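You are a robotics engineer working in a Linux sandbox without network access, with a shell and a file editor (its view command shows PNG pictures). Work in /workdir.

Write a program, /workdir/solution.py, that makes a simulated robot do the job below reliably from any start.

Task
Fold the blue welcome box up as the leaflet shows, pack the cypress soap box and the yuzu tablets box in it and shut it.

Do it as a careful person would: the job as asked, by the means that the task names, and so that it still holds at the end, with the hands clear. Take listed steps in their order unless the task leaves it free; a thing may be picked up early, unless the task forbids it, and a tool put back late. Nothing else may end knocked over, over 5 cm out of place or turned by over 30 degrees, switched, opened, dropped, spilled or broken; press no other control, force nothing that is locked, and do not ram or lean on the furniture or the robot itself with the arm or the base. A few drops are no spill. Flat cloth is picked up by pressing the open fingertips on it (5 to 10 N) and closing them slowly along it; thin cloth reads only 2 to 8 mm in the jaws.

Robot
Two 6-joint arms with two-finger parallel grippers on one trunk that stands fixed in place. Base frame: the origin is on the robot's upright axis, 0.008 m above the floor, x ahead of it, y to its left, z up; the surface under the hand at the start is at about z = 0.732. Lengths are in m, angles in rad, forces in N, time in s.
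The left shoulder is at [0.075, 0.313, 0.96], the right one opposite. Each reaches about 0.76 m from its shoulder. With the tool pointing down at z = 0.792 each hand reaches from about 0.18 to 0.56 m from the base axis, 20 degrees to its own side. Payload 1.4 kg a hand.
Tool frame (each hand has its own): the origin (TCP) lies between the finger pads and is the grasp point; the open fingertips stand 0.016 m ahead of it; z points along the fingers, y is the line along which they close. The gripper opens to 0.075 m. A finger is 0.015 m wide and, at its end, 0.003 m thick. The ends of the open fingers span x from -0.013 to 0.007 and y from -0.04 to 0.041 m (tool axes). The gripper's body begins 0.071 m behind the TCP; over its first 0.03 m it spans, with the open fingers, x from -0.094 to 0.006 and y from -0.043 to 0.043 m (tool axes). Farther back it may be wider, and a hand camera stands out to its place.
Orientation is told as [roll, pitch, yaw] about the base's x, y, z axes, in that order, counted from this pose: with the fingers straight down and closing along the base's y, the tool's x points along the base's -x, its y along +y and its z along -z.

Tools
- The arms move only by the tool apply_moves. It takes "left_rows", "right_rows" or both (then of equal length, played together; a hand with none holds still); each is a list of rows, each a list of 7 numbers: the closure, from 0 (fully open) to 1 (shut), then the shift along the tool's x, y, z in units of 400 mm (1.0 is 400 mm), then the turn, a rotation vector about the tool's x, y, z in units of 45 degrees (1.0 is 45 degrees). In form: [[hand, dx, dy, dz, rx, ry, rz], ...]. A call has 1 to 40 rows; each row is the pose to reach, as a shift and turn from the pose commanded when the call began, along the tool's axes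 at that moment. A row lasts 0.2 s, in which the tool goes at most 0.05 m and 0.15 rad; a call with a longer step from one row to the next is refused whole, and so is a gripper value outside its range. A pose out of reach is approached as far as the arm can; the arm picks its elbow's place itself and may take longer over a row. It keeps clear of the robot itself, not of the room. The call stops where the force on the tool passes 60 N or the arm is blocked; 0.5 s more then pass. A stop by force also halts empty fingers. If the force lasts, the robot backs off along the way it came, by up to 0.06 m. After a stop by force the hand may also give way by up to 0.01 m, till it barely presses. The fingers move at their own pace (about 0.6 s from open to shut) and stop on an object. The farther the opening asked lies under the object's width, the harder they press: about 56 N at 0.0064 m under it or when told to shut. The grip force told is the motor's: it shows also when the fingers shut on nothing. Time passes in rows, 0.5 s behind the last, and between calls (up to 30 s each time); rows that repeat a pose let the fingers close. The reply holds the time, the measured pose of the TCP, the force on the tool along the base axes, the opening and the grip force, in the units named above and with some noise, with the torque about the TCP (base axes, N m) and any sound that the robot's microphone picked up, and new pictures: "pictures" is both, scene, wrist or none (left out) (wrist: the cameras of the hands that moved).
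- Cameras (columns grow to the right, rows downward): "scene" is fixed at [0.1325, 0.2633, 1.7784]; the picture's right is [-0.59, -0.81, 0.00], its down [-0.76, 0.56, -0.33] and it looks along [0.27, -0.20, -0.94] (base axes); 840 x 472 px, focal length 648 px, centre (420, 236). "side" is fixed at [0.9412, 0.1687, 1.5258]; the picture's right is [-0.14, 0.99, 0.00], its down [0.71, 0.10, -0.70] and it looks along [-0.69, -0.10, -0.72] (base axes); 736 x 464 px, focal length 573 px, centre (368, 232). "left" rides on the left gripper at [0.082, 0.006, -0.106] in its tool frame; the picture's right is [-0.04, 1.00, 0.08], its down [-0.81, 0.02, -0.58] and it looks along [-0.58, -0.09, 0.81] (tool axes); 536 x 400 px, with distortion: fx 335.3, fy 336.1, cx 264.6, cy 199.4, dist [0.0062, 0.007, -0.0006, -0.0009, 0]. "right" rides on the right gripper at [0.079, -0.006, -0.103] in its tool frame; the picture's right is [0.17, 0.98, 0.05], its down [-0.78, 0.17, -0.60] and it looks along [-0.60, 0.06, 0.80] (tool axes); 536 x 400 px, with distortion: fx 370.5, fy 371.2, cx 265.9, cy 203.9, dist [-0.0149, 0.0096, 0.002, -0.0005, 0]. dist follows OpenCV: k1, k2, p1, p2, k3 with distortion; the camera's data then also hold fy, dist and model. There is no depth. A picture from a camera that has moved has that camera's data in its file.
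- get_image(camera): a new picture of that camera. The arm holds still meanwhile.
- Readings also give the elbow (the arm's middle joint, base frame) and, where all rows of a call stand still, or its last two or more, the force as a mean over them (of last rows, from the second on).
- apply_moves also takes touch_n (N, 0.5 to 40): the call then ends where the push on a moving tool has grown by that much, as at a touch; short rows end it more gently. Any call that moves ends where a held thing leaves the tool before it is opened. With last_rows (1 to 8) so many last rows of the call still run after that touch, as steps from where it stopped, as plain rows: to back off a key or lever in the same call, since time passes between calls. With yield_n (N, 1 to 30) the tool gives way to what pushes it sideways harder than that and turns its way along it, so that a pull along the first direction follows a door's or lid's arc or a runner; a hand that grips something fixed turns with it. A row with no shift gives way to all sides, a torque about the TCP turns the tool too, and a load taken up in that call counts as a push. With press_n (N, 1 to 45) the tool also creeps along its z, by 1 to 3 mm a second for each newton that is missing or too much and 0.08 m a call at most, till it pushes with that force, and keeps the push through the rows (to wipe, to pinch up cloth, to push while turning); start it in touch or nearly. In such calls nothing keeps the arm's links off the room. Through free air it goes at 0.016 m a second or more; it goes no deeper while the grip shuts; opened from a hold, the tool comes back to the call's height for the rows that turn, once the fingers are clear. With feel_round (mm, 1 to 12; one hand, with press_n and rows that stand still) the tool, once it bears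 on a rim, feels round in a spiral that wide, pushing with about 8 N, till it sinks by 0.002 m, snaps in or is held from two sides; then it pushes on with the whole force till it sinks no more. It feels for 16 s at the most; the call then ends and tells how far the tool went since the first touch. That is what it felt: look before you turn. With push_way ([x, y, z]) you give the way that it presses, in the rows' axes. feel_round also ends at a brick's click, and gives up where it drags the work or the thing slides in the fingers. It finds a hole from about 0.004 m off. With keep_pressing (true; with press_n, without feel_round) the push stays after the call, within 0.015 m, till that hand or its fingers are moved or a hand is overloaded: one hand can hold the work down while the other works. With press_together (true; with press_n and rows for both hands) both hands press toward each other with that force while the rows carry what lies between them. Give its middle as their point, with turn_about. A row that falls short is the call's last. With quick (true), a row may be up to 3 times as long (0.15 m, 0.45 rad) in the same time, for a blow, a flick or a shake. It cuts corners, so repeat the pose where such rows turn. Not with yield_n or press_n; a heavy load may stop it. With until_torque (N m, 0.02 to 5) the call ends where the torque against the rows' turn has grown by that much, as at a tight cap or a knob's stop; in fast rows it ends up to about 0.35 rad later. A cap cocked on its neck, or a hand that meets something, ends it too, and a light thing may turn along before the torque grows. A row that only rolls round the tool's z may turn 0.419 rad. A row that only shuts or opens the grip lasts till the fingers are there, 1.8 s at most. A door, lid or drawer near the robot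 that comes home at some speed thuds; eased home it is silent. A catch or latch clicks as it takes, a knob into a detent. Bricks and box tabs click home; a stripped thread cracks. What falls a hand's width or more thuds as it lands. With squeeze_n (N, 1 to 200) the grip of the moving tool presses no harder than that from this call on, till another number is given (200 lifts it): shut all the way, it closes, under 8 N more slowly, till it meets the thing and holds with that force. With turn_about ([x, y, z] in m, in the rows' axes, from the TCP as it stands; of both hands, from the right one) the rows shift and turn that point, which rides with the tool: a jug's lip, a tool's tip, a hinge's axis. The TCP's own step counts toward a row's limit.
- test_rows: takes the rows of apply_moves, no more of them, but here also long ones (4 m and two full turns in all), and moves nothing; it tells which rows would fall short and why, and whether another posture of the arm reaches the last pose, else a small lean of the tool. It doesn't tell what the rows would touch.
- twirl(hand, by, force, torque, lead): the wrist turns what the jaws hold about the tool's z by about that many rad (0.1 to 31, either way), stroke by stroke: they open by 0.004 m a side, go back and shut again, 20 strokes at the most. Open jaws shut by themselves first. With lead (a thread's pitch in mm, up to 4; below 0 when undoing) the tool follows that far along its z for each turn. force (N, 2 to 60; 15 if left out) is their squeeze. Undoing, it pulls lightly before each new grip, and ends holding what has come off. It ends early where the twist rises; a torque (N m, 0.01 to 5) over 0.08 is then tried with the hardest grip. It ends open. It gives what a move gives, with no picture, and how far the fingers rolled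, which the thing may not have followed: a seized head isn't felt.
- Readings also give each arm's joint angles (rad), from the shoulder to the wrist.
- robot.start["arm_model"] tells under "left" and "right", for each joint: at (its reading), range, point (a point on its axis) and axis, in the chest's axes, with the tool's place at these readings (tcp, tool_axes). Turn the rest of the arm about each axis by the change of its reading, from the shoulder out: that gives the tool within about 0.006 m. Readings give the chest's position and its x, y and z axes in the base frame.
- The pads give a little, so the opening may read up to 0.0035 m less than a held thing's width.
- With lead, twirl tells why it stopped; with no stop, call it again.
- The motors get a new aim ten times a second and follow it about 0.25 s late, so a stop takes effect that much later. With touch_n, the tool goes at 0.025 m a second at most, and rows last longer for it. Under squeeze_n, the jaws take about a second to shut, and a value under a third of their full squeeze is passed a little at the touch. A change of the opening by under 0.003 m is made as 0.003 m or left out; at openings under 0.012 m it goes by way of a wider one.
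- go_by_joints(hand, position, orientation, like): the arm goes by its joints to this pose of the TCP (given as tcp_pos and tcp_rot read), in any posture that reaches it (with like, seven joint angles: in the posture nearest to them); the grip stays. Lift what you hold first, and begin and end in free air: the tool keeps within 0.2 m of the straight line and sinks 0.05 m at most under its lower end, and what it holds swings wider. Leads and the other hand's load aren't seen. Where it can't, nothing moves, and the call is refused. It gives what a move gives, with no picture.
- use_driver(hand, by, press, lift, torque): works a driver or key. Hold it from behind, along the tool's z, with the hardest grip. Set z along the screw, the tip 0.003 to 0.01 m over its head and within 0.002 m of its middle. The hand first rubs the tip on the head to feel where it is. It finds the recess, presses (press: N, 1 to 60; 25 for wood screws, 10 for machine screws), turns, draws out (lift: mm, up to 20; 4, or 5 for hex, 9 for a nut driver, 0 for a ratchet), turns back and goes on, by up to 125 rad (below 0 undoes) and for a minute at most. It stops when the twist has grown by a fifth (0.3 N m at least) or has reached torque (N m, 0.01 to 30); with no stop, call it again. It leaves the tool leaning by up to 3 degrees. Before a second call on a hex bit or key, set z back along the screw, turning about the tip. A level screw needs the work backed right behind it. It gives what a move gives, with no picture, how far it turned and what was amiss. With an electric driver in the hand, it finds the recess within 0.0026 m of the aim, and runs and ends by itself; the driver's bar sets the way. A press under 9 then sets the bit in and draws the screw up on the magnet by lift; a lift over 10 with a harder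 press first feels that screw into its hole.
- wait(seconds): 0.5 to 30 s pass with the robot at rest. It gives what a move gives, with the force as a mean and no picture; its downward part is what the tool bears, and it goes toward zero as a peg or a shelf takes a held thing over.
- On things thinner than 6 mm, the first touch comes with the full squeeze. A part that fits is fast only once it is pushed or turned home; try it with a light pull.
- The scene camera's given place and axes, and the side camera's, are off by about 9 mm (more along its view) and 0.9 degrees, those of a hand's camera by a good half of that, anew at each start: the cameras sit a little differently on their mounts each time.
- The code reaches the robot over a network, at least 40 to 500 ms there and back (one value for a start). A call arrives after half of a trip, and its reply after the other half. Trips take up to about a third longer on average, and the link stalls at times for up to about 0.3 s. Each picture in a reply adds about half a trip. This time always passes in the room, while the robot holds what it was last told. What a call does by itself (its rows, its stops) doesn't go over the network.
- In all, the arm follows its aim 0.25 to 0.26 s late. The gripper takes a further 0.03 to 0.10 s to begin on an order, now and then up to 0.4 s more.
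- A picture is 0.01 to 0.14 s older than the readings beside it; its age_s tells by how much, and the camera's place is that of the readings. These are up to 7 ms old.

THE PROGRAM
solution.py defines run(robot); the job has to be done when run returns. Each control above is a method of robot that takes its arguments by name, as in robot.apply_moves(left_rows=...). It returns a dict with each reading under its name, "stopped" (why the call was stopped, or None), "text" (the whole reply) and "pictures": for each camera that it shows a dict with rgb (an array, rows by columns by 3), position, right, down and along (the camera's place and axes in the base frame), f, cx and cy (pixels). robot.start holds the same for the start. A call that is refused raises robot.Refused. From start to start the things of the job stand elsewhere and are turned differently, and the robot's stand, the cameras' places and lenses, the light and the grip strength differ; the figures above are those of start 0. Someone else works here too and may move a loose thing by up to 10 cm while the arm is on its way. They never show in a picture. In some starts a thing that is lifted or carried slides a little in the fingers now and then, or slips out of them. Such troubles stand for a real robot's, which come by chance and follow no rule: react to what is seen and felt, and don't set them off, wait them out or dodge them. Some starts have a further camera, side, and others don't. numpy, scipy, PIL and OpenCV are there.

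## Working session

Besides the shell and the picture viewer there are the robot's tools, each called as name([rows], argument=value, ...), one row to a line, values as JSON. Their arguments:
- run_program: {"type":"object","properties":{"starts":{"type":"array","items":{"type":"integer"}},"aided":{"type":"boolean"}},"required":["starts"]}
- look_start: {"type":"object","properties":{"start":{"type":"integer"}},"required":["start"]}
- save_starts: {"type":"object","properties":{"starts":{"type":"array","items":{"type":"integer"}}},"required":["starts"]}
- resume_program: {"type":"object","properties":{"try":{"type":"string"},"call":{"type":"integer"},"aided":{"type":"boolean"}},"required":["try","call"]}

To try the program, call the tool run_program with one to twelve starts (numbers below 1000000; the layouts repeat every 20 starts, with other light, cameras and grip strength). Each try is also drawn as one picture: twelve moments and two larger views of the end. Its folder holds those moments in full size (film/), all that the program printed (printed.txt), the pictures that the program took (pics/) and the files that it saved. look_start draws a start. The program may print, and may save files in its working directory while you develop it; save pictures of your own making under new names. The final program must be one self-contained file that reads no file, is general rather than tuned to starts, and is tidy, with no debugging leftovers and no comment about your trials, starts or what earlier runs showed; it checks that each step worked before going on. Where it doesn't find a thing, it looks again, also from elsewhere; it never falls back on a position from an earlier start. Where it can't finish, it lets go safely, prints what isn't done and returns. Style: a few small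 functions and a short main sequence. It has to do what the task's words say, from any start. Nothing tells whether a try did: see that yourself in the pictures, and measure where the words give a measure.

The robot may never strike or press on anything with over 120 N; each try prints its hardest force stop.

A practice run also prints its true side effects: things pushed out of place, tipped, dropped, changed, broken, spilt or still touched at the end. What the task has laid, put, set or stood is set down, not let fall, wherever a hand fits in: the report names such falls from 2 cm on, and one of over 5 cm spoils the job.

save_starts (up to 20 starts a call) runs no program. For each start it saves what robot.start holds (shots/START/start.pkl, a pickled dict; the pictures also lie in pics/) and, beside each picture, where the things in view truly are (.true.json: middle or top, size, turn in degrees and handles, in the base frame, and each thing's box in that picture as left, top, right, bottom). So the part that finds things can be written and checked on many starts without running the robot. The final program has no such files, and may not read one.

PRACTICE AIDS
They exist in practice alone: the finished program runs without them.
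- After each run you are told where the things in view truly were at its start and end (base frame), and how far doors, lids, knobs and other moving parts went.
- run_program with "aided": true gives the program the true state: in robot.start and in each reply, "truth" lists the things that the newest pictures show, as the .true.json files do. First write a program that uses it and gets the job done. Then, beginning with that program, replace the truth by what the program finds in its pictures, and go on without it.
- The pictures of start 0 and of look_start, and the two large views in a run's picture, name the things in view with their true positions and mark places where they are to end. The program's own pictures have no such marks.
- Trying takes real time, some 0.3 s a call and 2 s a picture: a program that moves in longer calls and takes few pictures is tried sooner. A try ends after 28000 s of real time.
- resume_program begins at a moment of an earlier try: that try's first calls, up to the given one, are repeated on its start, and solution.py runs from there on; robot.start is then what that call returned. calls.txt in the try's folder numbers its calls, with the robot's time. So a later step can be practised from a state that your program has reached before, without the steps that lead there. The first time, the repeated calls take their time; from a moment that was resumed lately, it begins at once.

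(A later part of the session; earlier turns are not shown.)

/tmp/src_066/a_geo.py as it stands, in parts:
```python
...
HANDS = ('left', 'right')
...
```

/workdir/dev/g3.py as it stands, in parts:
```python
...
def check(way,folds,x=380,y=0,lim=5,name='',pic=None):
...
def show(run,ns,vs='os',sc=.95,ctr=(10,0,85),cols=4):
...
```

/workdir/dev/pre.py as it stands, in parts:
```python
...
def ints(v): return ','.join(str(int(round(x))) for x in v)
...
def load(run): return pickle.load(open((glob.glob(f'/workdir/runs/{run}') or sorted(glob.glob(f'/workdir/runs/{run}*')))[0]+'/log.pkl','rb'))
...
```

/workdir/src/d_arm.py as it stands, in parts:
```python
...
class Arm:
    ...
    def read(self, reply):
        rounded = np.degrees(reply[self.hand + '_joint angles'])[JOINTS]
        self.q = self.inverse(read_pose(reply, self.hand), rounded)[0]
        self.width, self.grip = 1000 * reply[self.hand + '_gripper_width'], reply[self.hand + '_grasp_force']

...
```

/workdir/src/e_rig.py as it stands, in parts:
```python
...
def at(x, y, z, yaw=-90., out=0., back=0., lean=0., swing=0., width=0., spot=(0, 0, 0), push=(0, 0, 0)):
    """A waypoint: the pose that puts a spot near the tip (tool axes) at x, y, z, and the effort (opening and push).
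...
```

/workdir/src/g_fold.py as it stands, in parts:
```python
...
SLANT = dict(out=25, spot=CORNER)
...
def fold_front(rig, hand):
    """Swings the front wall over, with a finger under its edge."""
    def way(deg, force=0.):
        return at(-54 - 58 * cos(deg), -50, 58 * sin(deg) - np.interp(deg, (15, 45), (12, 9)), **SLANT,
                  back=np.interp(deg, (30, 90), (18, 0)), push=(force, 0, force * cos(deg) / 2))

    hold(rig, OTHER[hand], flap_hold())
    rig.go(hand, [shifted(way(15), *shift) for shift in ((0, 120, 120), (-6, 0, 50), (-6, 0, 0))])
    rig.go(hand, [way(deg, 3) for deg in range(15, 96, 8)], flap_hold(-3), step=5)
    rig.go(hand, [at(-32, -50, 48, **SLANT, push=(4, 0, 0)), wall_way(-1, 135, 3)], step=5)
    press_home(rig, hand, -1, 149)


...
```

```bash
cd /workdir && awk '$2>=538' runs/094_start59/trace.txt | cut -c1-200 | head -90; awk '$2>=296 && $2<=322' runs/094_start59/trace.txt | cut -c1-200
```

```text
1 538 park+2 || l -103,224,175 e2,-1,0 r -103,224,175 e2,-1,0 w73
0 541   look 383,-1,0 e-1,0,0 rw89+0
0 541 close_lid right
1 542 hold+3 || l 1,92,75 e1,2,3
1 543 hold+4 || l -6,94,56 e-6,4,-5
0 545   look 383,0,0 e-1,1,0 
1 546 fold_tuck+6 || r 53,28,180 e0,-2,-1
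1 547 fold_tuck+7 || r 54,30,179 e1,0,-2
1 548 fold_tuck+8 || r 54,30,178 e1,0,-3 w2
1 549 fold_tuck+9 back=87 lid=-7 tuck=92|| r 56,29,162 e3,-1,2 w2
1 550 fold_tuck+10 back=89 lid=0 tuck=59|| r 39,30,171 e5,0,0 w2
1 551 fold_tuck+11 tuck=52|| r 32,28,223 e2,-2,-2
1 552 close_lid+7 |box 1,-3,0| r 65,3,196 e3,-1,-3
1 553 close_lid+8 lid=7 tuck=88|box 1,-3,0| r 43,7,159 e2,3,-3
1 554 lower_ridge+6 back=91 lid=12 tuck=102|box 1,-3,0| r 27,7,148 e-3,3,-2
1 555 lower_ridge+6 lid=19 tuck=106|box 1,-3,0| r 16,5,141 e-3,2,-2
1 556 lower_ridge+6 lid=29|box 1,-3,0| r 6,7,130 e-4,3,-3
1 557 lower_ridge+6 tuck=110|box 1,-3,0| r 5,6,127 e0,2,3
1 558 lower_ridge+6 tuck=119|box 1,-3,0| r 1,6,119 e2,2,1
1 559 lower_ridge+6 tuck=126|box 1,-3,0| r 1,5,114 e8,2,2
1 560 lower_ridge+6 tuck=131|box 1,-3,0| r 2,5,109 e13,1,3
1 561 lower_ridge+6 tuck=134|box 1,-3,0| r 1,4,106 e17,0,8
1 562 lower_ridge+6 lid=33 lw=88|box 1,-3,0| r -1,3,101 e18,-1,8
1 563 lower_ridge+6 lid=63 tuck=124|box 1,-3,0| r -21,5,77 e1,1,-9
1 564 close_lid+10 lid=73 tuck=118|box 0,-3,0| r -25,6,69 e3,2,-5
1 565 close_lid+11 lid=78 tuck=100|box 0,-3,0| r -29,5,68 e4,2,-6
1 566 close_lid+12 lid=85 tuck=94|box 1,-4,1| r -39,5,66 e7,1,-7
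1 567 press_lid+2 lid=91 tuck=88 lw=89|box 1,-4,1| r -39,5,60 e8,1,-4
1 568 press_lid+3 |box 1,-4,1| r -38,7,59 e8,3,-6
1 569 press_lid+4 lid=82 tuck=97|box 1,-4,1| r -42,7,73 e5,3,-7
1 570 press_lid+5 |box 1,-4,1| r -41,3,157 e6,-1,-7
1 571 let_go+1 lid=80|box -1,-8,0| l -1,138,173 e-1,-1,2
1 572 park+2 |box -1,-8,0| l -106,224,176 e-1,-1,1 r -103,223,174 e2,-2,-1
0 572   c 12,-3,-91 z3 t0 y 6,1,90 z22 t0
0 575   look 381,-9,0 e-1,0,0 lid80+2 tuck98-4 lw89-2
0 575 press_lid right
1 576 press_lid+2 lid=92 tuck=88|box 7,5,1| r -46,7,60 e1,3,-4
1 577 press_lid+3 |box 8,5,1| r -45,8,59 e2,4,-6
1 578 press_lid+4 lid=82 tuck=96|box 9,6,1| r -43,6,73 e4,2,-6
1 579 press_lid+5 lid=78 tuck=99|box 9,6,1| r -44,5,156 e3,1,-8
1 580 park+2 |box 9,6,1| l -106,223,176 e-1,-2,1 r -102,225,171 e3,0,-4
0 583   look 389,-4,0 e-1,-1,-1 lid78+2 tuck99-3
0 583 press_lid right
1 584 press_lid+2 lid=91 tuck=88|box 8,5,1| r -43,7,60 e4,3,-4
1 585 press_lid+3 |box 8,5,1| r -44,7,58 e3,3,-6
1 586 press_lid+4 lid=82 tuck=97|box 8,6,1| r -43,6,74 e4,2,-6
1 587 press_lid+5 |box 8,6,1| r -42,6,159 e5,2,-5
1 588 park+2 |box 8,6,1| l -106,223,176 e-1,-2,1 r -102,225,175 e3,0,0
0 591   look 396,1,1 e-1,-1,0 lid82+2 tuck97-10
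0 591 press_lid right
1 592 press_lid+2 lid=91 tuck=88|box 8,7,0| r -43,4,60 e4,0,-4
1 593 press_lid+3 |box 8,7,0| r -42,5,59 e4,1,-6
1 594 press_lid+4 lid=82 tuck=96|box 8,7,0| r -42,4,73 e5,0,-7
1 595 press_lid+5 lid=78 tuck=99|box 8,7,0| r -42,5,158 e5,1,-6
1 596 park+2 |box 8,7,0| l -106,223,176 e-1,-2,1 r -103,224,172 e2,-1,-3
0 599   look 403,7,1 e-1,-1,0 lid78+2 tuck99-2
0 599 press_lid right
1 600 press_lid+2 lid=92 tuck=88|box 7,4,0| r -47,4,60 e-1,0,-4
1 601 press_lid+3 |box 7,5,0| r -46,5,59 e0,2,-6
1 602 press_lid+4 lid=83 tuck=96|box 8,5,0| r -44,5,72 e3,1,-7
1 603 press_lid+5 lid=78 tuck=99|box 8,5,0| r -45,3,159 e2,0,-5
1 604 park+2 |box 8,5,0| l -106,223,176 e-1,-2,1 r -102,223,172 e3,-2,-3
0 607   look 410,11,1 e0,-1,0 lid78+2 tuck99-2
0 607 FAILED the lid stands open by 10 degrees
1 297 park+2 |box 0,-8,0| l -105,225,174 e0,0,-1 r -105,224,176 e0,-1,1
0 297   look 378,-11,0 e0,1,0 front77+0 back74-0 lfe89-0 lbe85+1 rfe92-1 rbe85+0
0 297 roll_side right
1 298 grip_front+3 || l -60,46,28 e1,1,3
1 299 grip_front+4 front=88|box -6,-3,0| l -58,45,28 e3,0,3 w2
1 300 grip_front+5 |box -1,-4,0| l -52,44,28 e1,-1,3 w2
1 301 grip_front+9 |box -1,-4,0| l -53,45,27 e0,0,2 w2
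0 303   look 377,-15,0 e0,0,0 front88-0
1 304 lift_side+3 floor=13 front=76|box -4,3,1| l -54,50,53 e-2,1,-2 w2 r -18,243,6 e-1,-1,1
0 305 ! lift_side+4 stopped in row 2 (right hand): the force on the tool passed its limit at 60 N (the readings are from after the stop); the commanded pose is 
1 305 lift_side+4 |box -4,3,1| r -18,220,7 e-1,17,1
0 305 TROUBLE a move has ended early (stopped in row 2 (right hand): the force on the tool passed its limit at 60 N (the readings are from after the stop); the commanded pose is now the measured one)
1 306 retreat+8 floor=0|box -14,3,0| l -58,36,127 e-1,2,-3 r -21,236,125 e-1,1,-5
1 307 park+2 |box -14,3,0| l -105,225,173 e0,0,-2 r -104,224,172 e1,-1,-3
0 310   look 363,-12,0 e0,0,0 front76+1 ro1+0 rt-0+0 ri0-0
0 310 roll_side right
1 311 grip_front+3 || l -62,46,28 e0,1,3
1 312 grip_front+4 front=88|box -8,-2,0| l -60,44,28 e2,-1,3 w2
1 313 grip_front+5 |box 0,-6,0| l -51,42,27 e2,-3,2 w2
1 314 grip_front+8 |box -1,-5,0| l -52,42,27 e1,-3,2 w2
1 315 grip_front+9 |box 0,-5,0| l -53,43,27 e0,-2,2 w2
0 317   look 379,-5,0 e-1,0,0 front88+0
1 318 lift_side+3 floor=13 front=76|box -5,6,0| l -55,52,52 e-3,2,-3 w2 r -16,248,4 e1,5,-2
0 319 ! lift_side+4 stopped in row 2 (right hand): the force on the tool passed its limit at 60 N (the readings are from after the stop); the commanded pose is 
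1 319 lift_side+4 |box -6,6,0| r -14,232,7 e3,29,1
0 319 TROUBLE a move has ended early (stopped in row 2 (right hand): the force on the tool passed its limit at 60 N (the readings are from after the stop); the commanded pose is now the measured one)
1 320 retreat+8 floor=0|box -10,5,0| l -55,46,129 e1,-1,-1 r -13,239,128 e0,1,-2
1 321 park+2 |box -10,5,0| l -107,224,173 e-2,-1,-2 r -103,226,172 e2,1,-3
```

```bash
cd /workdir && cat dev/pre.py | head -30; cat > dev/lids.py <<'EOF'
import sys,glob
exec(open('/workdir/dev/pre.py').read())
for r in sys.argv[1:]:
  for d in sorted(glob.glob(f'/workdir/runs/{r}*')):
    try: L=pickle.load(open(d+'/log.pkl','rb'))['log']
    except Exception as e: continue
    E=[e for e in L if e['kind']=='move' and e['tag'].startswith('lower_ridge')]
    if not E: continue
    f=E[0]['tfolds']; g=L[-1]['tfolds']
    print(d[-11:], f"w {f['left wing']:.0f},{f['right wing']:.0f} lo {f['left outer']:.0f},{f['right outer']:.0f}", 'lid',ints([e['tfolds']['lid'] for e in E]),'tuckmax',ints([max(e['tfolds']['tuck'] for e in E)]),f"end {g['lid']:.1f} w {g['left wing']:.0f},{g['right wing']:.0f}")
EOF
python3 dev/lids.py 081 094
```

```text
import json,glob,pickle,time,sys,os
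os.environ.setdefault('OMP_NUM_THREADS','1'); os.environ.setdefault('OPENBLAS_NUM_THREADS','1')
for _f in sorted(glob.glob('/workdir/src/*.py')): exec(compile(open(_f).read(),_f,'exec'))
np.set_printoptions(precision=1,suppress=True,linewidth=200)
def shot(k):
    T={}
    for f in glob.glob(f'/workdir/shots/{k}/pics/*.true.json'):
        d=json.load(open(f)); d=d if isinstance(d,list) else d.get('things',d)
        for t in d: T[t['name']]=t
    return pickle.load(open(f'/workdir/shots/{k}/start.pkl','rb')),T
def tplace(T):
    b=T['blue welcome box']; return pose(rz(b['yaw']+90),1000*np.array(b['centre'])-[0,0,1.5])
def xyw(m): return np.r_[m[:2,3],to_vec(m[:3,:3])[2]]
def short(k): return ''.join(w[0] for w in k.split()) if ' ' in k else k
def ints(v): return ','.join(str(int(round(x))) for x in v)
def grid(O,n,path='/workdir/v/m.png'):
    O=list(O)
    while len(O)%n: O.append(O[0]*0)
    cv2.imwrite(path,np.vstack([np.hstack(O[i:i+n]) for i in range(0,len(O),n)]))
def overlay(v,place,folds,size=(480,400),box=None,reach=3,text=''):
    cam=inv(place)@v.camera; which,uv,n=v.borders(cam,folds); w2,uv2,_=v.edges(cam,folds,reach)
    if box is None:
        allp=uv if len(uv)>10 else np.array([(0,0),v.blue.shape[::-1]]); lo,hi=allp.min(0)-12,allp.max(0)+12
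    else: lo,hi=np.array(box[:2]),np.array(box[2:])
    s=min(np.array(size)/(hi-lo)); M=np.array([[s,0,-s*lo[0]],[0,s,-s*lo[1]]])
    im=cv2.warpAffine((255*(v.pic['rgb'][...,::-1]/255.)**.65).astype(np.uint8),M,size,flags=cv2.INTER_CUBIC)
    for p in uv: cv2.circle(im,tuple(np.round((p-lo)*s).astype(int).tolist()),1,(0,0,255),-1)
    for p in uv2: cv2.circle(im,tuple(np.round((p-lo)*s).astype(int).tolist()),1,(0,255,0),-1)
    cv2.putText(im,text,(3,14),0,.5,(0,255,255),1)
    return im
```

```bash
cd /workdir && sed -n 30,50p dev/pre.py; sed -i "s#try: L=pickle.load(open(d+'/log.pkl','rb'))\['log'\]#try: L=load(d.split('/')[-1])['log']#; s#except Exception as e: continue#except Exception as e: print(e); continue#" dev/lids.py; python3 dev/lids.py 081 094; df -h /workdir | tail -1
```

```text
    return im
def load(run): return pickle.load(open((glob.glob(f'/workdir/runs/{run}') or sorted(glob.glob(f'/workdir/runs/{run}*')))[0]+'/log.pkl','rb'))
def looks(run):
    L=load(run)['log']
    for i,e in enumerate(L):
        if e['kind']=='look':
            j=max(k for k in range(i) if L[k].get('cam')=='scene')
            yield e,[View(p['pic'],p['camera']) for p in L[j:i] if p['kind']=='pic']
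/dev/vda        252G   14G   68G  17% /
```

```bash
cd /workdir && python3 - <<'EOF'
exec(open('/workdir/dev/pre.py').read())
L=load('094_start59')['log']
print([(e['n'],e['tag']) for e in L if e['kind']=='move'][-50:-30])
EOF
```

```text
[(538, 'record+1'), (542, 'record+1'), (543, 'record+1'), (546, 'record+1'), (547, 'record+1'), (548, 'record+1'), (549, 'record+1'), (550, 'record+1'), (551, 'record+1'), (552, 'record+1'), (553, 'record+1'), (554, 'record+1'), (555, 'record+1'), (556, 'record+1'), (557, 'record+1'), (558, 'record+1'), (559, 'record+1'), (560, 'record+1'), (561, 'record+1'), (562, 'record+1')]
```

```bash
cd /workdir && cat > dev/lids.py <<'EOF'
import sys,glob
exec(open('/workdir/dev/pre.py').read())
for r in sys.argv[1:]:
  for d in sorted(glob.glob(f'/workdir/runs/{r}*')):
    N={int(l.split()[1]) for l in open(d+'/trace.txt') if 'lower_ridge' in l}
    if not N: continue
    L=load(d.split('/')[-1])['log']
    E=[e for e in L if e['kind']=='move' and e['n'] in N]
    f=E[0]['tfolds']; g=L[-1]['tfolds']
    print(d[-11:], f"w {f['left wing']:.0f},{f['right wing']:.0f} lo {f['left outer']:.0f},{f['right outer']:.0f}", 'lid',ints([e['tfolds']['lid'] for e in E]),'tuckmax',ints([max(e['tfolds']['tuck'] for e in E)]),f"end {g['lid']:.1f} w {g['left wing']:.0f},{g['right wing']:.0f}")
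EOF
python3 dev/lids.py 081 094
```

```text
081_start40 w 91,92 lo 90,90 lid 12,17,26,32,36,41,46,53,58,63,67 tuckmax 115 end 91.5 w 91,92
081_start42 w 93,90 lo 90,90 lid 13,22,32,37,41,45,51,58,64,69 tuckmax 107 end 91.5 w 93,90
081_start43 w 91,90 lo 90,90 lid 10,16,25,31,33,38,44,51,56,62,65 tuckmax 117 end 91.4 w 91,90
081_start46 w 91,91 lo 90,90 lid 12,18,27,32,29,34,39,43,47,53,57,63,69 tuckmax 127 end 91.3 w 91,91
081_start50 w 93,91 lo 90,90 lid 10,16,26,32,35,40,46,50,55,60,63,67 tuckmax 119 end 91.5 w 93,91
081_start51 w 90,91 lo 90,90 lid 10,16,24,30,29,39,45,49,54,59,61,65,70 tuckmax 122 end 91.5 w 90,91
081_start52 w 90,89 lo 90,90 lid 12,20,29,33,39,43,48,56,61,64,65,66,70 tuckmax 121 end 91.3 w 90,89
081_start53 w 87,92 lo 90,90 lid 10,17,25,31,34,39,45,52,57,63,65,69 tuckmax 113 end 91.4 w 89,92
081_start54 w 90,91 lo 90,90 lid 12,21,29,36,33,39,45,47,50,56,60,65,70 tuckmax 122 end 91.4 w 90,91
081_start57 w 90,90 lo 90,90 lid 18,29,39,42,45,48,49,56,62,65,66,71 tuckmax 117 end 91.5 w 90,89
094_start41 w 91,92 lo 90,90 lid 11,19,28,33,38,42,46,53,58,64,67 tuckmax 117 end 91.5 w 91,92
094_start44 w 92,92 lo 90,90 lid 12,19,28,32,37,40,46,52,57,62,64,68 tuckmax 122 end 91.4 w 92,92
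094_start47 w 90,91 lo 90,90 lid 11,17,26,32,36,41,47,53,59,63,67 tuckmax 116 end 91.5 w 90,91
094_start48 w 88,86 lo 90,90 lid 10,16,25,31,34,34,43,44,48,53,57,61,66 tuckmax 126 end 91.1 w 89,89
094_start49 w 91,90 lo 90,90 lid 12,18,29,33,37,42,42,48,53,58,61,65,69 tuckmax 121 end 89.7 w 91,90
094_start56 w 93,91 lo 90,90 lid 11,17,26,32,35,39,46,52,57,62,66 tuckmax 116 end 91.3 w 93,91
094_start59 w 84,89 lo 90,90 lid 12,19,29,30,30,30,30,30,33,63 tuckmax 134 end 78.2 w 89,89
094_start60 w 92,91 lo 90,90 lid 13,19,28,34,39,43,49,54,60,65,68 tuckmax 116 end 91.5 w 92,91
094_start65 w 91,91 lo 90,90 lid 8,14,21,28,34,39,42,48,52,55,59,62,66 tuckmax 124 end 91.4 w 91,91
```

```bash
cd /workdir && for r in 41 44 47 48 49 56 59 60 65; do echo "== $r"; awk '/^0 .* fold_wing/{p=1} /^0 .* close_lid/{p=0} p' runs/094_start$r/trace.txt | grep -E "^0 .*(fold_wing|[lr]w)|fold_wing\+1[01]" | sed -E 's/^1 [0-9]+ fold_wing\+1[01] //; s/\|(box[^|]*)?\| [lr] [-0-9,]+ /\1 /; s/^0 ([0-9]+) fold_wing/\n\1/; s/^0 [0-9]+ +look [-0-9,]+ /=> /' | tr '\n' ';' | sed 's/;;/\n/g'; echo; done | cut -c1-230
```

```text
== 41
;449 left;floor=3 front=91 back=91 lw=40 e-5,-5,-3;lw=91 e1,-3,1;floor=0 front=88 lid=-2 lw=133 e1,2,0;lw=158 e-2,6,-1;=> e0,1,0 lw91+0
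468 right;floor=2 front=90 rw=46 e-6,-6,-2;lid=1 rw=94 e-1,-4,1;floor=0 front=88 lid=-2 rw=133 e1,2,2;rw=160 e0,4,1;=> e0,1,0 rw92+1;
== 44
;441 left;floor=2 front=90 back=91 lw=44 e-5,-5,-4;lid=1 lw=93 e-1,-3,0;floor=0 front=88 lid=-2 lw=132 e0,2,1;lw=160 e-2,4,-1;=> e0,0,0 lw92-0
460 right;floor=3 front=91 rw=36 e-3,-4,-2;lid=2 rw=86 e5,0,1;floor=0 front=88 lid=-2 rw=129 e1,3,0;rw=159 e0,7,-1;=> e1,1,0 rw92+1;
== 47
;474 left;floor=3 front=91 back=91 lw=44 e-7,-7,-4;lid=2 lw=91 e0,-3,1;floor=0 front=88 lid=-2 lw=131 e2,3,0;lw=157 e0,7,-2;=> e0,-1,-1 lw90+1
493 right;floor=2 front=90 rw=46 e-6,-6,-4;lid=1 rw=92 e0,-3,1;floor=0 front=88 lid=-2 rw=131 e4,4,2;rw=157 e1,8,-1;=> e1,-1,0 rw91-0;
== 48
;476 left;floor=2 front=91 back=91 lw=45 e-8,-6,-3;front=89 lid=1 lw=92 e-1,-3,2;floor=0 lid=-1 lw=131 e4,4,2;lw=155 e1,9,1;=> e0,0,0 lw88+1
495 right;floor=3 front=91 rw=43 e-7,-5,-5;lid=2 rw=89 e-1,-1,2;floor=0 front=88 lid=-1 rw=134 e7,4,3;rw=156box 3,1,2 e2,8,1;=> e0,1,0 rw86+2;
== 49
;476 left;floor=2 front=90 back=91 lw=46 e-8,-7,-3;floor=0 front=88 lw=93 e-3,-5,1;lw=130 e1,2,2;lw=160 e1,5,0;=> e-1,1,0 lw91+0
495 right;floor=2 front=90 rw=45box 0,-3,0 e-7,-4,-5;floor=0 front=88 rw=94box 0,-3,0 e-1,-2,2;lid=-2 rw=130 e1,3,0;rw=157 e1,8,0;=> e0,2,1 rw81+1
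514 right; e-17,-12,-3;rw=90 e-7,-8,2;rw=100box 6,3,3 e3,5,2 w50;rw=102box 9,6,5 e0,10,3 w50;=> e0,3,0 rw90+0;
== 56
;452 left;floor=3 front=91 back=91 lw=42 e-5,-5,-4;floor=1 lw=92 e0,-3,0;front=88 lid=-2 lw=130 e3,3,0;lw=158box 3,-1,-1 e2,7,-1;=> e0,1,1 lw82+1
471 left; e-16,-11,-2;lw=98 e-4,-8,3;lw=136 e4,1,2;lw=160box 3,0,-1 e2,5,-1;=> e0,0,0 lw82+0
490 left; e-17,-12,-3;lw=98 e-4,-8,2;lw=138 e5,0,2;lw=160 e0,4,-1;=> e0,0,0 lw93+1
509 right;floor=3 front=91 rw=45 e-8,-5,-5;floor=1 front=89 lid=1 rw=95 e-3,-4,1;lid=-1 rw=134 e3,3,1;rw=158 e-1,7,0;=> e0,1,1 rw91+1;
== 59
;503 left;floor=4 front=91 back=91 lw=45 e-5,-6,-5;floor=2 front=89 lid=1 lw=93box 3,0,1 e0,-2,0;lid=-2 lw=132box 4,0,0 e6,4,0;floor=0 front=88 lid=0 lw=153box 5,-2,-1 e4,11,-1;=> e-1,-1,0 lw84+2
522 right;floor=2 rw=45 e-4,-6,-6;rw=94 e0,-4,-2;floor=0 lid=-1 rw=130 e7,4,-2;rw=155box 4,3,2 e5,8,-3;=> e-1,0,0 rw89+0;
== 60
;492 left;floor=2 front=91 back=91 lw=45 e-7,-6,-3;lid=1 lw=92 e-1,-3,2;floor=0 front=88 lid=-2 lw=138 e6,2,2;lw=160 e-1,4,0;=> e0,0,0 lw92+2
511 right;floor=3 front=91 rw=46 e-7,-6,-5;lid=1 rw=93 e-3,-3,0;floor=0 front=88 lid=-1 rw=136 e4,3,1;rw=158 e-1,6,-2;=> e0,0,0 rw91+2;
== 65
;476 left;floor=3 front=91 back=91 lw=42 e-6,-5,-5;floor=1 front=89 lid=1 lw=92 e0,-3,0;lid=-2 lw=131 e1,2,0;lw=158 e-1,7,-1;=> e0,-1,-1 lw91+1
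495 right;rw=44 e-7,-5,-4;lid=1 rw=91 e0,-2,3;lid=-2 rw=133 e3,2,3;rw=158 e1,5,1;=> e0,-2,0 rw91+1;
```

```bash
cd /workdir && for r in runs/094_start*; do echo "== $r"; grep -E "lift_side\+[345]" $r/trace.txt | cut -c1-120 | sed -E 's/^1 //; s/lift_side//' | tr '\n' ';' | sed -E 's/;([0-9]+ \+3)/\n\1/g'; echo; done | cut -c1-250
```

```text
== runs/094_start41
273 +3 floor=13 front=76|| l -52,48,51 e-2,2,-4 w2 r -17,244,7 e0,1,1;274 +4 |box -2,4,0| r -16,207,4 e1,3,-2;275 +5 floor=0 front=89 ro=10 rt=9 ri=9|box -1,6,1| l -54,53,24 e-5,6,-1 w2 r -15,198,33 e2,3,-1
314 +3 |box -6,-5,0| l -15,244,7 e2,0,1 r -58,48,51 e-3,4,-4 w2;315 +4 |box -6,-5,0| l -17,203,6 e0,-1,0;316 +5 lo=15 lt=8 li=7|box -5,-4,-1| l -15,194,34 e2,0,-1 r -59,49,25 e-3,5,0 w2;
== runs/094_start44
266 +3 floor=13 front=76|box -3,4,1| l -53,50,50 e-2,2,-5 w2 r -16,244,7 e1,1,1;267 +4 |box -2,4,1| r -18,204,5 e-1,1,0;268 +5 floor=0 front=88 ro=13 rt=8 ri=7|box 0,4,1| l -53,51,23 e-1,3,-2 w2 r -17,196,33 e0,1,-1
307 +3 |box -6,-2,0| l -16,243,6 e1,0,0 r -58,48,51 e-3,4,-4 w2;308 +4 |box -6,-2,0| l -18,203,5 e-1,0,-1;309 +5 lo=16 lt=8 li=7|box -4,-1,0| l -17,193,34 e0,-1,-1 r -58,48,24 e-3,4,-1 w2;
== runs/094_start47
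308 +3 floor=12 front=76|box -5,6,1| l -56,50,52 e-4,2,-3 w3 r -15,244,7 e2,1,1;309 +4 |box -5,7,1| r -17,205,4 e0,2,-1;310 +5 floor=0 front=89 ro=12 rt=8 ri=7|box -3,7,1| l -56,53,25 e-4,5,0 w3 r -13,196,34 e4,2,0
349 +3 |box -5,-2,-1| l -16,244,7 e1,1,1 r -57,47,51 e-3,3,-4 w3;350 +4 |box -5,-2,-1| l -18,204,6 e-1,1,0;351 +5 lo=15 lt=8 li=8|box -4,-1,-1| l -18,194,35 e0,0,0 r -57,48,24 e-3,3,-1 w3;
== runs/094_start48
296 +3 floor=13 front=75|box -7,1,0| l -57,49,51 e-3,3,-4 w2 r -16,244,8 e1,1,2;297 +4 |box -6,3,0| r -17,208,5 e0,5,-1;298 +5 floor=0 front=88 ro=9 rt=10 ri=9|box -3,3,1| l -57,52,24 e-2,6,-1 w2 r -12,201,32 e5,7,-2
339 +3 |box -4,-3,0| l -17,243,6 e0,0,0 r -56,49,50 e-3,4,-5 w2;340 +4 |box -4,-3,0| l -17,203,4 e0,0,-2;341 +5 lo=15 lt=8 li=7|| l -15,195,33 e2,1,-1 r -55,50,26 e-1,5,1 w2;
== runs/094_start49
305 +3 floor=13 front=76|box -6,1,0| l -57,47,52 e-1,1,-3 w2 r -18,244,7 e-1,0,1;306 +4 ro=2|box -6,3,0| r -18,207,4 e-1,4,-2;307 +5 floor=0 front=88 ro=12 rt=9 ri=8|box -4,4,1| l -57,51,25 e-1,5,0 w2 r -14,198,34 e3,4,0
346 +3 |box -10,-5,-1| l -16,243,7 e1,-1,1 r -62,48,50 e-6,4,-5 w2;347 +4 |box -10,-5,-1| l -18,203,6 e-1,0,0;348 +5 lo=15 lt=9 li=8|box -7,-4,-1| l -16,193,34 e1,-1,0 r -61,48,23 e-4,4,-2 w2;
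== runs/094_start55

== runs/094_start56
270 +3 floor=13 front=75|box -4,4,1| l -55,49,52 e-2,2,-3 w2 r -16,243,8 e1,0,2;271 +4 |box -3,4,1| r -19,203,5 e-2,0,-1;272 +5 floor=0 front=88 ro=14 rt=8 ri=8|box -1,4,1| l -55,51,24 e-3,4,-1 w2 r -16,195,34 e1,0,0
311 +3 |box -4,-4,-1| l -15,244,6 e2,0,0 r -57,47,51 e-3,3,-4 w2;312 +4 |box -4,-3,-1| l -17,203,5 e0,0,-1;313 +5 lo=14 lt=9 li=8|box -3,-3,-1| l -17,193,33 e0,-1,-1 r -57,48,24 e-3,3,-1 w2;
== runs/094_start59
304 +3 floor=13 front=76|box -4,3,1| l -54,50,53 e-2,1,-2 w2 r -18,243,6 e-1,-1,1;0 305 ! +4 stopped in row 2 (right hand): the force on the tool passed its limit at 60 N (the readings are from;305 +4 |box -4,3,1| r -18,220,7 e-1,17,1
318 +3 floor=13 front=76|box -5,6,0| l -55,52,52 e-3,2,-3 w2 r -16,248,4 e1,5,-2;0 319 ! +4 stopped in row 2 (right hand): the force on the tool passed its limit at 60 N (the readings are from;319 +4 |box -6,6,0| r -14,232,7 e3,29,1
331 +3 floor=13 front=76|box -3,2,0| l -53,49,53 e-2,1,-2 w2 r -13,246,4 e4,3,-2;332 +4 |box -3,2,0| r -11,209,4 e6,6,-2;333 +5 floor=0 front=89 ro=12 rt=8 ri=7|box -1,3,0| l -54,51,27 e-3,3,2 w2 r -11,200,31 e6,6,-3
382 +3 |box -3,-6,-1| l -17,246,8 e0,3,2 r -56,48,48 e0,3,-7 w2;383 +4 |box -3,-5,-1| l -19,204,6 e-2,1,0;384 +5 lo=15 lt=8 li=7|box 0,-5,-1| l -17,194,34 e0,-1,0 r -54,48,22 e2,3,-3 w2;
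== runs/094_start60
305 +3 floor=12 front=76|box -3,5,1| l -55,48,51 e-4,2,-4 w2 r -15,244,8 e2,0,2;306 +4 |box -3,5,1| r -18,206,3 e-1,2,-3;307 +5 floor=0 front=89 ro=11 rt=8 ri=8|box -3,7,1| l -57,51,24 e-6,5,-1 w2 r -16,197,32 e1,3,-2
346 +3 |box -6,-2,0| l -16,243,8 e1,0,2 r -58,47,52 e-3,2,-3 w2;347 +4 |box -6,-2,0| l -19,202,6 e-2,-1,0;348 +5 lo=16 lt=8 li=8|box -5,-1,0| l -18,193,35 e-1,-2,1 r -58,48,24 e-3,3,-1 w2;
== runs/094_start65
310 +3 floor=13 front=76|box -3,6,1| l -55,48,52 e-2,0,-3 w2 r -14,241,7 e3,-2,1;311 +4 |box -2,7,1| r -17,203,4 e0,0,-2;312 +5 floor=0 front=88 ro=13 rt=8 ri=7|box 0,7,1| l -55,50,25 e-1,2,0 w3 r -15,194,33 e2,0,-1
351 +3 || l -17,243,6 e0,0,1 r -55,48,52 e-2,3,-3 w2;352 +4 || l -17,203,5 e0,0,-1;353 +5 lo=17 lt=8 li=8|| l -16,192,34 e1,-2,0 r -54,48,25 e-1,3,0 w2;
== runs/094_start66
342 +3 floor=13 front=75|box -4,4,0| l -54,48,50 e-2,2,-5 w2 r -18,245,6 e-1,2,0;343 +4 |box -3,5,1| r -17,206,5 e0,2,-1;344 +5 floor=0 front=88 ro=13 rt=8 ri=7|box 0,5,1| l -54,50,23 e-1,4,-2 w2 r -15,196,32 e2,2,-2
383 +3 |box -2,-3,-1| l -15,244,5 e2,1,-1 r -56,49,51 e-1,3,-4 w2;384 +4 |box -2,-3,-1| l -18,202,4 e-1,-1,-2;385 +5 lo=14 lt=8 li=8|| l -17,195,32 e0,0,-2 r -56,49,24 e-2,3,-1 w2;
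== runs/094_start72
370 +3 floor=12 front=77|box -5,3,0| l -54,50,50 e-3,2,-5 w2 r -16,243,8 e1,0,2;371 +4 |box -5,5,0| r -17,206,4 e0,3,-2;0 372 ! +5 stopped in row 3 (left hand): the force on the tool passed its limit at 60 N (the readings are from ;372 +5 floor=0 fro
384 +3 floor=14 front=75|box -3,1,0| l -54,48,52 e-3,0,-3 w2 r -16,242,8 e1,-2,2;385 +4 |box -2,3,1| r -17,204,6 e0,1,0;386 +5 floor=0 front=88 ro=14 rt=10 ri=9|| l -52,51,24 e-1,3,-1 w2 r -15,193,36 e2,-1,2;
```

```bash
cd /workdir && awk '$2>=355 && $2<=445' runs/094_start72/trace.txt | cut -c1-170
```

```text
1 355 let_go+1 |box -1,-3,0| l 2,84,119 e-1,2,-4
1 356 park+2 |box -1,-3,0| l -106,225,174 e-1,0,-1 r -106,225,174 e-1,0,-1
1 360 park+2 |box -1,-3,0| l 8,216,176 e-2,1,1 r 7,214,176 e-3,-1,1
1 363 park+2 |box -1,-3,0| l -103,225,176 e2,0,1 r -105,223,176 e0,-2,1
0 363   look 384,0,-2 e1,1,0 front75+0 back73-1 lfe90-1 lbe84-1 rfe88+0 rbe86-0
0 363 roll_side right
1 364 grip_front+3 || l -64,46,27 e-2,1,2
1 365 grip_front+4 front=87|box -9,-2,0| l -62,44,28 e1,-1,3 w2
1 366 grip_front+5 |box -2,-4,0| l -54,43,28 e-1,-2,3 w2
1 367 grip_front+9 |box -2,-4,0| l -54,44,26 e-1,-1,1 w2
0 369   look 383,-4,-2 e0,1,0 front88+0
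1 370 lift_side+3 floor=12 front=77|box -5,3,0| l -54,50,50 e-3,2,-5 w2 r -16,243,8 e1,0,2
1 371 lift_side+4 |box -5,5,0| r -17,206,4 e0,3,-2
0 372 ! lift_side+5 stopped in row 3 (left hand): the force on the tool passed its limit at 60 N (the readings are from after the stop); the commanded pose is n
1 372 lift_side+5 floor=0 front=88 ro=4 rt=3 ri=3|box -1,5,0| l -54,51,28 e-2,3,3 w2 r -14,206,11 e3,12,-23
0 372 TROUBLE a move has ended early (stopped in row 3 (left hand): the force on the tool passed its limit at 60 N (the readings are from after the stop); the commanded p
1 373 retreat+8 front=83 rt=1 ri=1|box 1,12,1| l -51,51,129 e-1,1,-1 r -19,209,128 e-2,0,-2
1 374 park+2 ro=0|box 1,12,1| l -106,225,174 e-1,0,-1 r -105,224,176 e0,-1,1
0 377   look 384,11,-1 e0,2,0 front83+1 ro0-0 rt1+0 ri1+0
0 377 roll_side right
1 378 grip_front+3 || l -57,46,27 e-1,1,2
1 379 grip_front+4 front=88|box -4,-3,-1| l -57,45,26 e0,0,1 w2
1 380 grip_front+5 |box -2,-4,-1| l -54,45,26 e-1,0,1 w2
1 381 grip_front+9 |box -2,-4,-1| l -55,45,25 e-2,0,0 w2
0 383   look 382,7,-2 e0,1,0 front87+0
1 384 lift_side+3 floor=14 front=75|box -3,1,0| l -54,48,52 e-3,0,-3 w2 r -16,242,8 e1,-2,2
1 385 lift_side+4 |box -2,3,1| r -17,204,6 e0,1,0
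1 386 lift_side+5 floor=0 front=88 ro=14 rt=10 ri=9|| l -52,51,24 e-1,3,-1 w2 r -15,193,36 e2,-1,2
1 387 lift_side+6 ro=69 rt=8 ri=7|| r -18,147,88 e-1,-1,1
1 388 lift_side+7 ro=33 rt=1 ri=1|| r -19,214,121 e-2,0,-1
0 389 ! roll_side+7 the left forearm leant on something, up to 9 N
1 389 roll_side+7 back=93 rw=3|box 14,36,12| r 100,78,57 e26,34,9
0 390 ! roll_side+8 the left forearm leant on something, up to 8 N
1 390 roll_side+8 back=75|box 9,15,3| r 22,208,153 e2,-2,0
1 391 roll_side+9 |box 9,15,3| r -103,226,178 e2,1,3
0 393   look 392,22,1 e0,1,0 back75+0 ro32+0 rt1-0 ri1+1
1 394 turn_side_over+4 || r -17,201,17 e0,0,3
1 395 turn_side_over+5 rfe=89 rbe=89 ro=88 rt=5 ri=4 rw=1|| r -18,128,100 e-1,-2,2
1 396 turn_side_over+6 rbe=97 rt=69 ri=14|| r -24,83,70 e0,0,5
1 397 turn_side_over+7 rbe=100 ro=90 rt=71 ri=36|| r -22,85,52 e2,-1,8
1 398 turn_side_over+8 rbe=90 ro=88 rt=67 ri=65|box 0,-5,0| r -23,82,41 e1,5,4
1 399 turn_side_over+14 back=77 rbe=92 ro=90 rt=60 ri=100|box 0,-5,0| r -24,85,19 e-2,2,3
1 400 roll_side+12 rbe=90 rt=58 ri=122|box 0,-5,0| r -23,93,18 e-1,3,1 w8
1 401 draw_down+2 back=79 rt=56 ri=120|box 0,-5,0| r -23,92,18 e-1,2,1
1 402 draw_down+5 rt=59|box 0,-5,0| r -23,93,18 e-1,3,1 w8
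1 403 draw_down+8 rt=62 ri=118|box 0,-5,0| r -29,97,9 e-8,7,-1 w8
1 404 draw_down+8 back=81 rt=67 ri=113|box 0,-5,0| r -30,98,-3 e-9,8,-13 w9
1 405 draw_down+8 |box 0,-5,0| r -32,98,-5 e-10,8,-15 w9
1 406 draw_down+9 |box 0,-6,0| r -22,94,6 e0,4,-6 w9
1 407 draw_down+10 rbe=86 ri=70|box 0,-7,-1| r -106,224,177 e-1,-1,2
1 408 free_front+2 rfe=88|box -7,-11,-2| l -57,38,24 e2,2,-1 w2
1 409 free_front+3 ro=52 rt=36|box -7,-11,-2| l -106,223,172 e-1,-2,-3
1 410 park+2 |box -7,-11,-2| l -104,223,173 e1,-2,-2 r -105,223,177 e0,-2,2
0 413   look 387,11,-1 e1,1,0 front88-5 back80-1 ro52-2 rt36+16 ri70-13
0 413 roll_side right
1 414 grip_front+3 front=83|| l -59,45,24 e-2,0,-1
1 415 grip_front+4 front=88 back=78|box -6,-1,0| l -58,45,23 e-1,0,-2 w2
1 416 grip_front+5 |box -3,-3,0| l -54,44,25 e-1,-1,0 w2
1 417 grip_front+9 |box -5,-2,0| l -57,46,22 e-4,1,-3 w2
0 419   look 382,11,-1 e0,1,0 rt36+15
1 420 roll_side+7 back=92 lid=4 rbe=88 rw=-1|| r 79,41,49 e5,-3,1
1 421 roll_side+8 back=81 lid=1|| r 21,208,154 e1,-1,1
1 422 roll_side+9 rbe=86|| r -103,224,179 e2,-1,4
0 424   look 381,11,-1 e0,1,1 back81+1 ro51-2 rt36+17 ri70-11
1 425 turn_side_over+10 || r -22,153,67 e0,-2,4
1 426 turn_side_over+11 rbe=88 ro=86|| r -25,72,74 e-3,3,-1
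1 427 turn_side_over+12 rt=45 ri=96|| r -24,81,36 e0,4,0
1 428 turn_side_over+14 rfe=89 ro=89 rt=57 ri=105|| r -26,82,13 e-4,-1,-3
1 429 roll_side+12 rt=61 ri=118|| r -25,90,14 e-3,0,-3 w8
1 430 draw_down+2 ri=114|| r -25,88,14 e-3,-2,-3
1 431 draw_down+5 ri=118|| r -25,90,15 e-3,0,-2 w9
1 432 draw_down+8 rt=66 ri=114|| r -31,92,1 e-10,2,-9 w9
1 433 draw_down+8 || r -34,94,-3 e-12,4,-13 w9
0 434 ! draw_down+8 right hand : row 1 (row 1: the arm would meet the robot's body; short by 0.01 m and 0.035 rad)
1 434 draw_down+8 || r -34,95,-3 e-12,5,-13 w9
1 435 draw_down+9 rt=63 ri=117|| r -27,91,6 e-5,1,-6 w9
1 436 draw_down+10 rbe=86 ri=70|| r -105,225,176 e0,0,1
1 437 free_front+2 rfe=88|box 3,-2,0| l -48,44,25 e0,-2,0 w2
1 438 free_front+3 ro=52 rt=36|box 4,-2,0| l -107,224,175 e-2,-1,0
1 439 park+2 |box 4,-2,0| l -105,226,174 e0,1,-1 r -106,226,176 e-1,1,1
0 442   look 386,9,-1 e1,1,0 ro52-2 rt36+16 ri70-13
0 442 roll_side right
1 443 grip_front+3 front=83|| l -58,47,25 e-1,2,0
1 444 grip_front+4 front=88 back=79|box -4,-2,0| l -56,46,25 e1,1,0 w2
1 445 grip_front+5 |box -3,-3,-1| l -54,46,25 e-1,1,0 w2
```

```bash
cd /workdir && grep "^0 " runs/094_start72/trace.txt | awk '$2>=100 && $2<=363' | cut -c1-150; for r in runs/094_start* runs/081_start*; do echo -n "${r: -11}: "; awk '/press_wall left 1/{p=1} /roll_side left/{p=0} p' $r/trace.txt | grep -E "^0 .* look" | grep -oE "(front|back)[0-9]+" | sed 's/front/f/; s/back/b/' | tr '\n' ' ' | cut -c1-120; echo -n "   rolls: "; grep -cE "^0 .* roll_side (left|right)" $r/trace.txt; done
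```

```text
0 115   look 271,4,1 e1,1,1 back-0-1
0 115 pry left 36 104
0 125   look 269,14,0 e0,1,0 floor6+0 back7-1
0 125 pry left 36 104
0 135   look 243,25,-6 e1,1,0 floor0-0 back17-1
0 135 slide 
0 149   look 267,6,0 e-1,0,1 floor16-0 back17-1
0 149 fold_back left 94
0 160   look 267,12,-1 e1,0,0 floor0+0 back44+0
0 160 slide 
0 184   look 388,16,-1 e1,0,0 back42-1
0 184 pry right -38 45
0 194   look 389,3,-3 e0,1,0 front11-1 back41-1
0 194 pry right -38 45
0 204   look 393,-15,-7 e1,1,0 front25+1 back41-1
0 204 slide 
0 218   look 382,-19,1 e0,1,0 back41-1
0 218 fold_back left 142
0 229   look 383,-17,1 e1,1,0 back76-1
0 229 fold_front left
0 250   look 396,-16,-3 e1,1,0 front64-0 back76+0 lfe1+0 lbe-1-0 rfe1-1 rbe-1+0
0 250 slide 
0 267   look 381,-18,0 e1,2,0 front64+0 back76-1 lfe1+0 lbe-1-0 rfe1+0 rbe-1+0
0 267 press_wall left -1
0 287   look 385,-12,-1 e0,2,0 front82+0 back75-0 lfe-1+0 lbe-1-0 rfe-1-0 rbe-1+0
0 287 press_wall left 1
0 307   look 381,-9,1 e0,2,1 front82+0 back81-0 lfe-1+0 lbe-1+0 rfe-1-1 rbe-1-0
0 307 fold_ear left back
0 321   look 381,-4,0 e1,1,0 front79-0 back72-0 lfe-1+0 lbe84-1 rfe-1-0 rbe-1+1
0 321 fold_ear left front
0 335   look 384,2,-2 e0,1,0 front75+1 back72-1 lfe90-1 lbe84-1 rfe-1-0 rbe-1+0
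0 335 fold_ear right back
0 349   look 384,2,-2 e1,1,0 front75+1 back73-1 lfe90-1 lbe84-0 rfe-1-0 rbe86-1
0 349 fold_ear right front
0 363   look 384,0,-2 e1,1,0 front75+0 back73-1 lfe90-1 lbe84-1 rfe88+0 rbe86-0
0 363 roll_side right
094_start41: f85 b84 f78 b76 f78 b76 f78 b75 f77 b75 f88 b84 
   rolls: 2
094_start44: f86 b83 f79 b75 f78 b75 f78 b75 f78 b75 f88 b84 b88 
   rolls: 2
094_start47: f85 b87 f78 b79 f78 b79 f77 b78 f75 b78 f88 b87 
   rolls: 2
094_start48: f84 b84 f80 b78 f79 b78 f78 b77 f78 b77 f87 b85 
   rolls: 2
094_start49: f85 b82 f80 b73 f79 b73 f79 b73 f77 b74 f78 b74 f88 b82 b88 
   rolls: 2
094_start55:    rolls: 0
094_start56: f85 b84 f79 b77 f77 b77 f77 b76 f77 b76 f88 b84 
   rolls: 2
094_start59: f84 b82 f78 b74 f77 b74 f77 b74 f77 b74 f88 f76 f88 f76 f88 b82 b88 
   rolls: 4
094_start60: f86 b86 f78 b80 f77 b80 f77 b78 f78 b78 f88 b86 
   rolls: 2
094_start65: f86 b86 f81 b78 f79 b78 f78 b76 f78 b76 f88 b86 
   rolls: 2
094_start66: f85 b86 f80 b78 f78 b78 f77 b78 f78 b78 f88 b86 
   rolls: 2
094_start72: f82 b81 f79 b72 f75 b72 f75 b73 f75 b73 f88 f83 f87 b75 f88 b80 b81 b81 f88 b81 f88 b81 f88 
   rolls: 6
081_start40: f86 b87 f78 b79 f78 b79 f78 b79 f78 b79 f88 b87 
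   rolls: 2
081_start42: f85 b81 f79 b74 f77 b74 f77 b73 f76 b73 f88 b82 b88 
   rolls: 2
081_start43: f84 b83 f79 b75 f77 b75 f77 b74 f77 b74 f88 b83 b88 
   rolls: 2
081_start45:    rolls: 0
081_start46: f86 b84 f79 b76 f78 b76 f78 b75 f78 b75 f88 b84 b88 
   rolls: 2
081_start50: f86 b85 f79 b78 f78 b78 f78 b76 f79 b76 f88 b86 
   rolls: 2
081_start51: f93 b86 f79 b80 f78 b80 f78 b82 f80 b82 f89 b87 
   rolls: 2
081_start52: f84 b82 f79 b74 f76 b74 f76 b74 f76 b74 f88 b82 b89 
   rolls: 2
081_start53: f82 b81 f79 b73 f76 b73 f76 b72 f74 b72 f87 b75 f87 b80 b81 b88 
   rolls: 3
081_start54: f85 b85 f79 b77 f78 b77 f77 b76 f76 b76 f89 b86 
   rolls: 2
081_start57: f86 b86 f78 b79 f77 b79 f75 b80 f78 b80 f87 b86 
   rolls: 2
081_start58:    rolls: 0
```

```bash
cd /workdir && awk '$2>=287 && $2<=300' runs/094_start72/trace.txt | cut -c1-150; for r in 094_start49 094_start59 081_start42 081_start53 094_start47; do echo == $r; awk '/press_wall left 1/{p=1} /fold_ear/{p=0} p' runs/$r/trace.txt | grep press_home | cut -c1-120 | sed 's/press_home//; s/ r .*//'; done
```

```text
1 287 park+2 |box 3,3,-1| l -107,224,175 e-2,-1,0 r -104,226,176 e1,1,1
0 287   look 385,-12,-1 e0,2,0 front82+0 back75-0 lfe-1+0 lbe-1-0 rfe-1-0 rbe-1+0
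0 287 press_wall left 1
1 288 hold+3 || r 2,163,21 e2,-2,2
1 289 hold+4 || r -9,167,-0 e-9,2,-7
1 290 press_wall+2 || l 150,19,48 e0,0,0
1 291 press_wall+3 back=129|| l 26,17,36 e5,-2,-1 r -4,166,3 e-4,1,-4
1 292 press_home+4 back=136|| l 26,15,27 e14,-4,2 r -3,166,3 e-3,1,-4
1 293 press_home+4 || l 24,14,23 e13,-5,-3 r -3,166,3 e-3,1,-4
1 294 press_home+4 back=138|| l 25,14,21 e14,-6,-5 r -3,166,3 e-3,1,-4
1 295 press_home+4 lbe=-4 rbe=-4|| l 25,13,19 e14,-6,-7 r -3,166,3 e-3,1,-4
1 296 press_home+4 || l 25,13,19 e14,-6,-7 r -3,166,3 e-3,1,-4
1 297 press_home+4 || l 26,13,19 e14,-6,-7 r -3,166,3 e-3,1,-4
1 298 press_home+7 back=81 rbe=-1|box -6,1,2| l -106,224,175 e-1,-1,0 r -9,164,0 e-9,-1,-7
1 299 let_go+1 |box -4,1,1| r -3,213,115 e-3,-2,-2
1 300 park+2 lbe=-1|box -4,1,1| l -104,225,175 e1,0,0 r -102,225,174 e3,0,-1
== 094_start49
1 209 +4 back=136|| l 25,16,29 e14,-3,3
1 210 +4 back=138|| l 22,16,26 e11,-3,0
1 211 +4 lbe=-4 rbe=-4|| l 21,16,24 e10,-3,-2
1 212 +4 back=140|| l 19,16,22 e8,-3,-4
1 213 +4 lbe=-7 rbe=-7|| l 20,16,22 e8,-3,-4
1 214 +4 || l 19,16,22 e8,-3,-4
1 215 +7 back=82 rbe=-1|| l -104,223,174 e1,-2,-1
== 094_start59
1 226 +4 floor=0 back=136 ro=0|box -3,0,1| l 30,26,24 e18,7,-2
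1 227 +4 |box -3,0,1| l 26,27,22 e15,8,-3
1 228 +4 back=138 lbe=-4 rbe=-4|box -3,0,1| l 25,27,21 e14,8,-4
1 229 +4 |box -3,0,1| l 24,27,21 e13,8,-5
1 230 +4 lbe=-6 rbe=-6|box -3,0,1| l 22,28,20 e11,9,-6
1 231 +4 back=140|box -3,0,1| l 24,27,21 e12,8,-5
1 232 +7 back=82 rbe=-1|box -3,0,1| l -102,224,173 e3,-1,-2
== 081_start42
1 189 +4 back=135|| l 28,17,28 e16,-2,2
1 190 +4 || l 27,16,23 e15,-3,-3
1 191 +4 back=138 lbe=-4 rbe=-4|| l 27,15,21 e16,-4,-5
1 192 +4 || l 26,15,18 e15,-4,-8
1 193 +4 lbe=-6 rbe=-6|| l 28,15,17 e16,-4,-9
1 194 +4 || l 29,14,17 e18,-5,-9
1 195 +7 back=81 rbe=-1|box -3,2,0| l -104,224,174 e1,-1,-1
== 081_start53
1 278 +4 back=135|box -4,1,1| l 25,18,27 e13,-1,1
1 279 +4 rbe=-2|box -4,1,1| l 24,18,23 e12,-1,-3
1 280 +4 back=138|box -4,1,1| l 23,18,21 e12,-1,-4
1 281 +4 lbe=-3|box -4,1,1| l 23,18,20 e12,-1,-5
1 282 +4 rbe=-4|box -4,1,1| l 23,17,20 e12,-2,-6
1 283 +4 |box -4,1,1| l 23,17,20 e11,-2,-6
1 284 +7 back=81 rbe=-1|box -8,3,2| l -104,226,174 e1,1,-1
== 094_start47
1 230 +4 back=137 lbe=-3 rbe=-3|| l 26,18,29 e15,-1,3
1 231 +4 back=140 lbe=-9 rbe=-9|| l 23,18,25 e11,-1,-1
1 232 +4 back=144 lbe=-16 rbe=-16|| l 21,18,23 e9,-1,-3
1 233 +4 back=146 lbe=-21 rbe=-21|| l 19,18,22 e8,-1,-4
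1 234 +4 lbe=-25 rbe=-25|| l 19,18,21 e8,-1,-4
1 235 +4 back=148 lbe=-27 rbe=-27|| l 19,18,21 e7,-1,-5
1 236 +7 back=87 rbe=-11|| l -105,224,175 e0,-1,0
```

```bash
cd /workdir && python3 - <<'EOF'
exec(open('/workdir/dev/g3.py').read())
for b in (70,75,80):
    f={'back':b,'front':88,'left outer':33,**{f'{h} {w} ear':86 for h in HANDS for w in('front','back')}}
    print('back',b)
    for p in ((150,200,120),(150,165,82),(150,130,45),(150,90,45),(150,50,45),(110,50,45)):
        check(at(*p,**SLANT),f,name=str(p),lim=15)
show('094_start72',(389,),'otsf',.9,(40,0,100))
EOF
```

```text
back 70
(150, 200, 120)    
(150, 165, 82)    
(150, 130, 45) lid/plate 8 tuck/plate -2 lw/plate 10   
(150, 90, 45) lid/plate 2 tuck/plate -3 lw/plate 4   
(150, 50, 45) lid/plate 2 tuck/plate -4 lw/plate 3   
(110, 50, 45) lid/plate -10 tuck/neck -21 lw/plate -9   
back 75
(150, 200, 120)    
(150, 165, 82)    
(150, 130, 45) lid/plate 12 tuck/plate 7 lw/plate 15   
(150, 90, 45) lid/plate 12 tuck/plate 7 lw/plate 14   
(150, 50, 45) lid/plate 12 tuck/plate 7   
(110, 50, 45) lid/plate -10 tuck/neck -24 lw/plate -8   
back 80
(150, 200, 120)    
(150, 165, 82)    
(150, 130, 45)    
(150, 90, 45)    
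(150, 50, 45)    
(110, 50, 45) lid/plate -10 tuck/plate -10 lw/plate -8   
```

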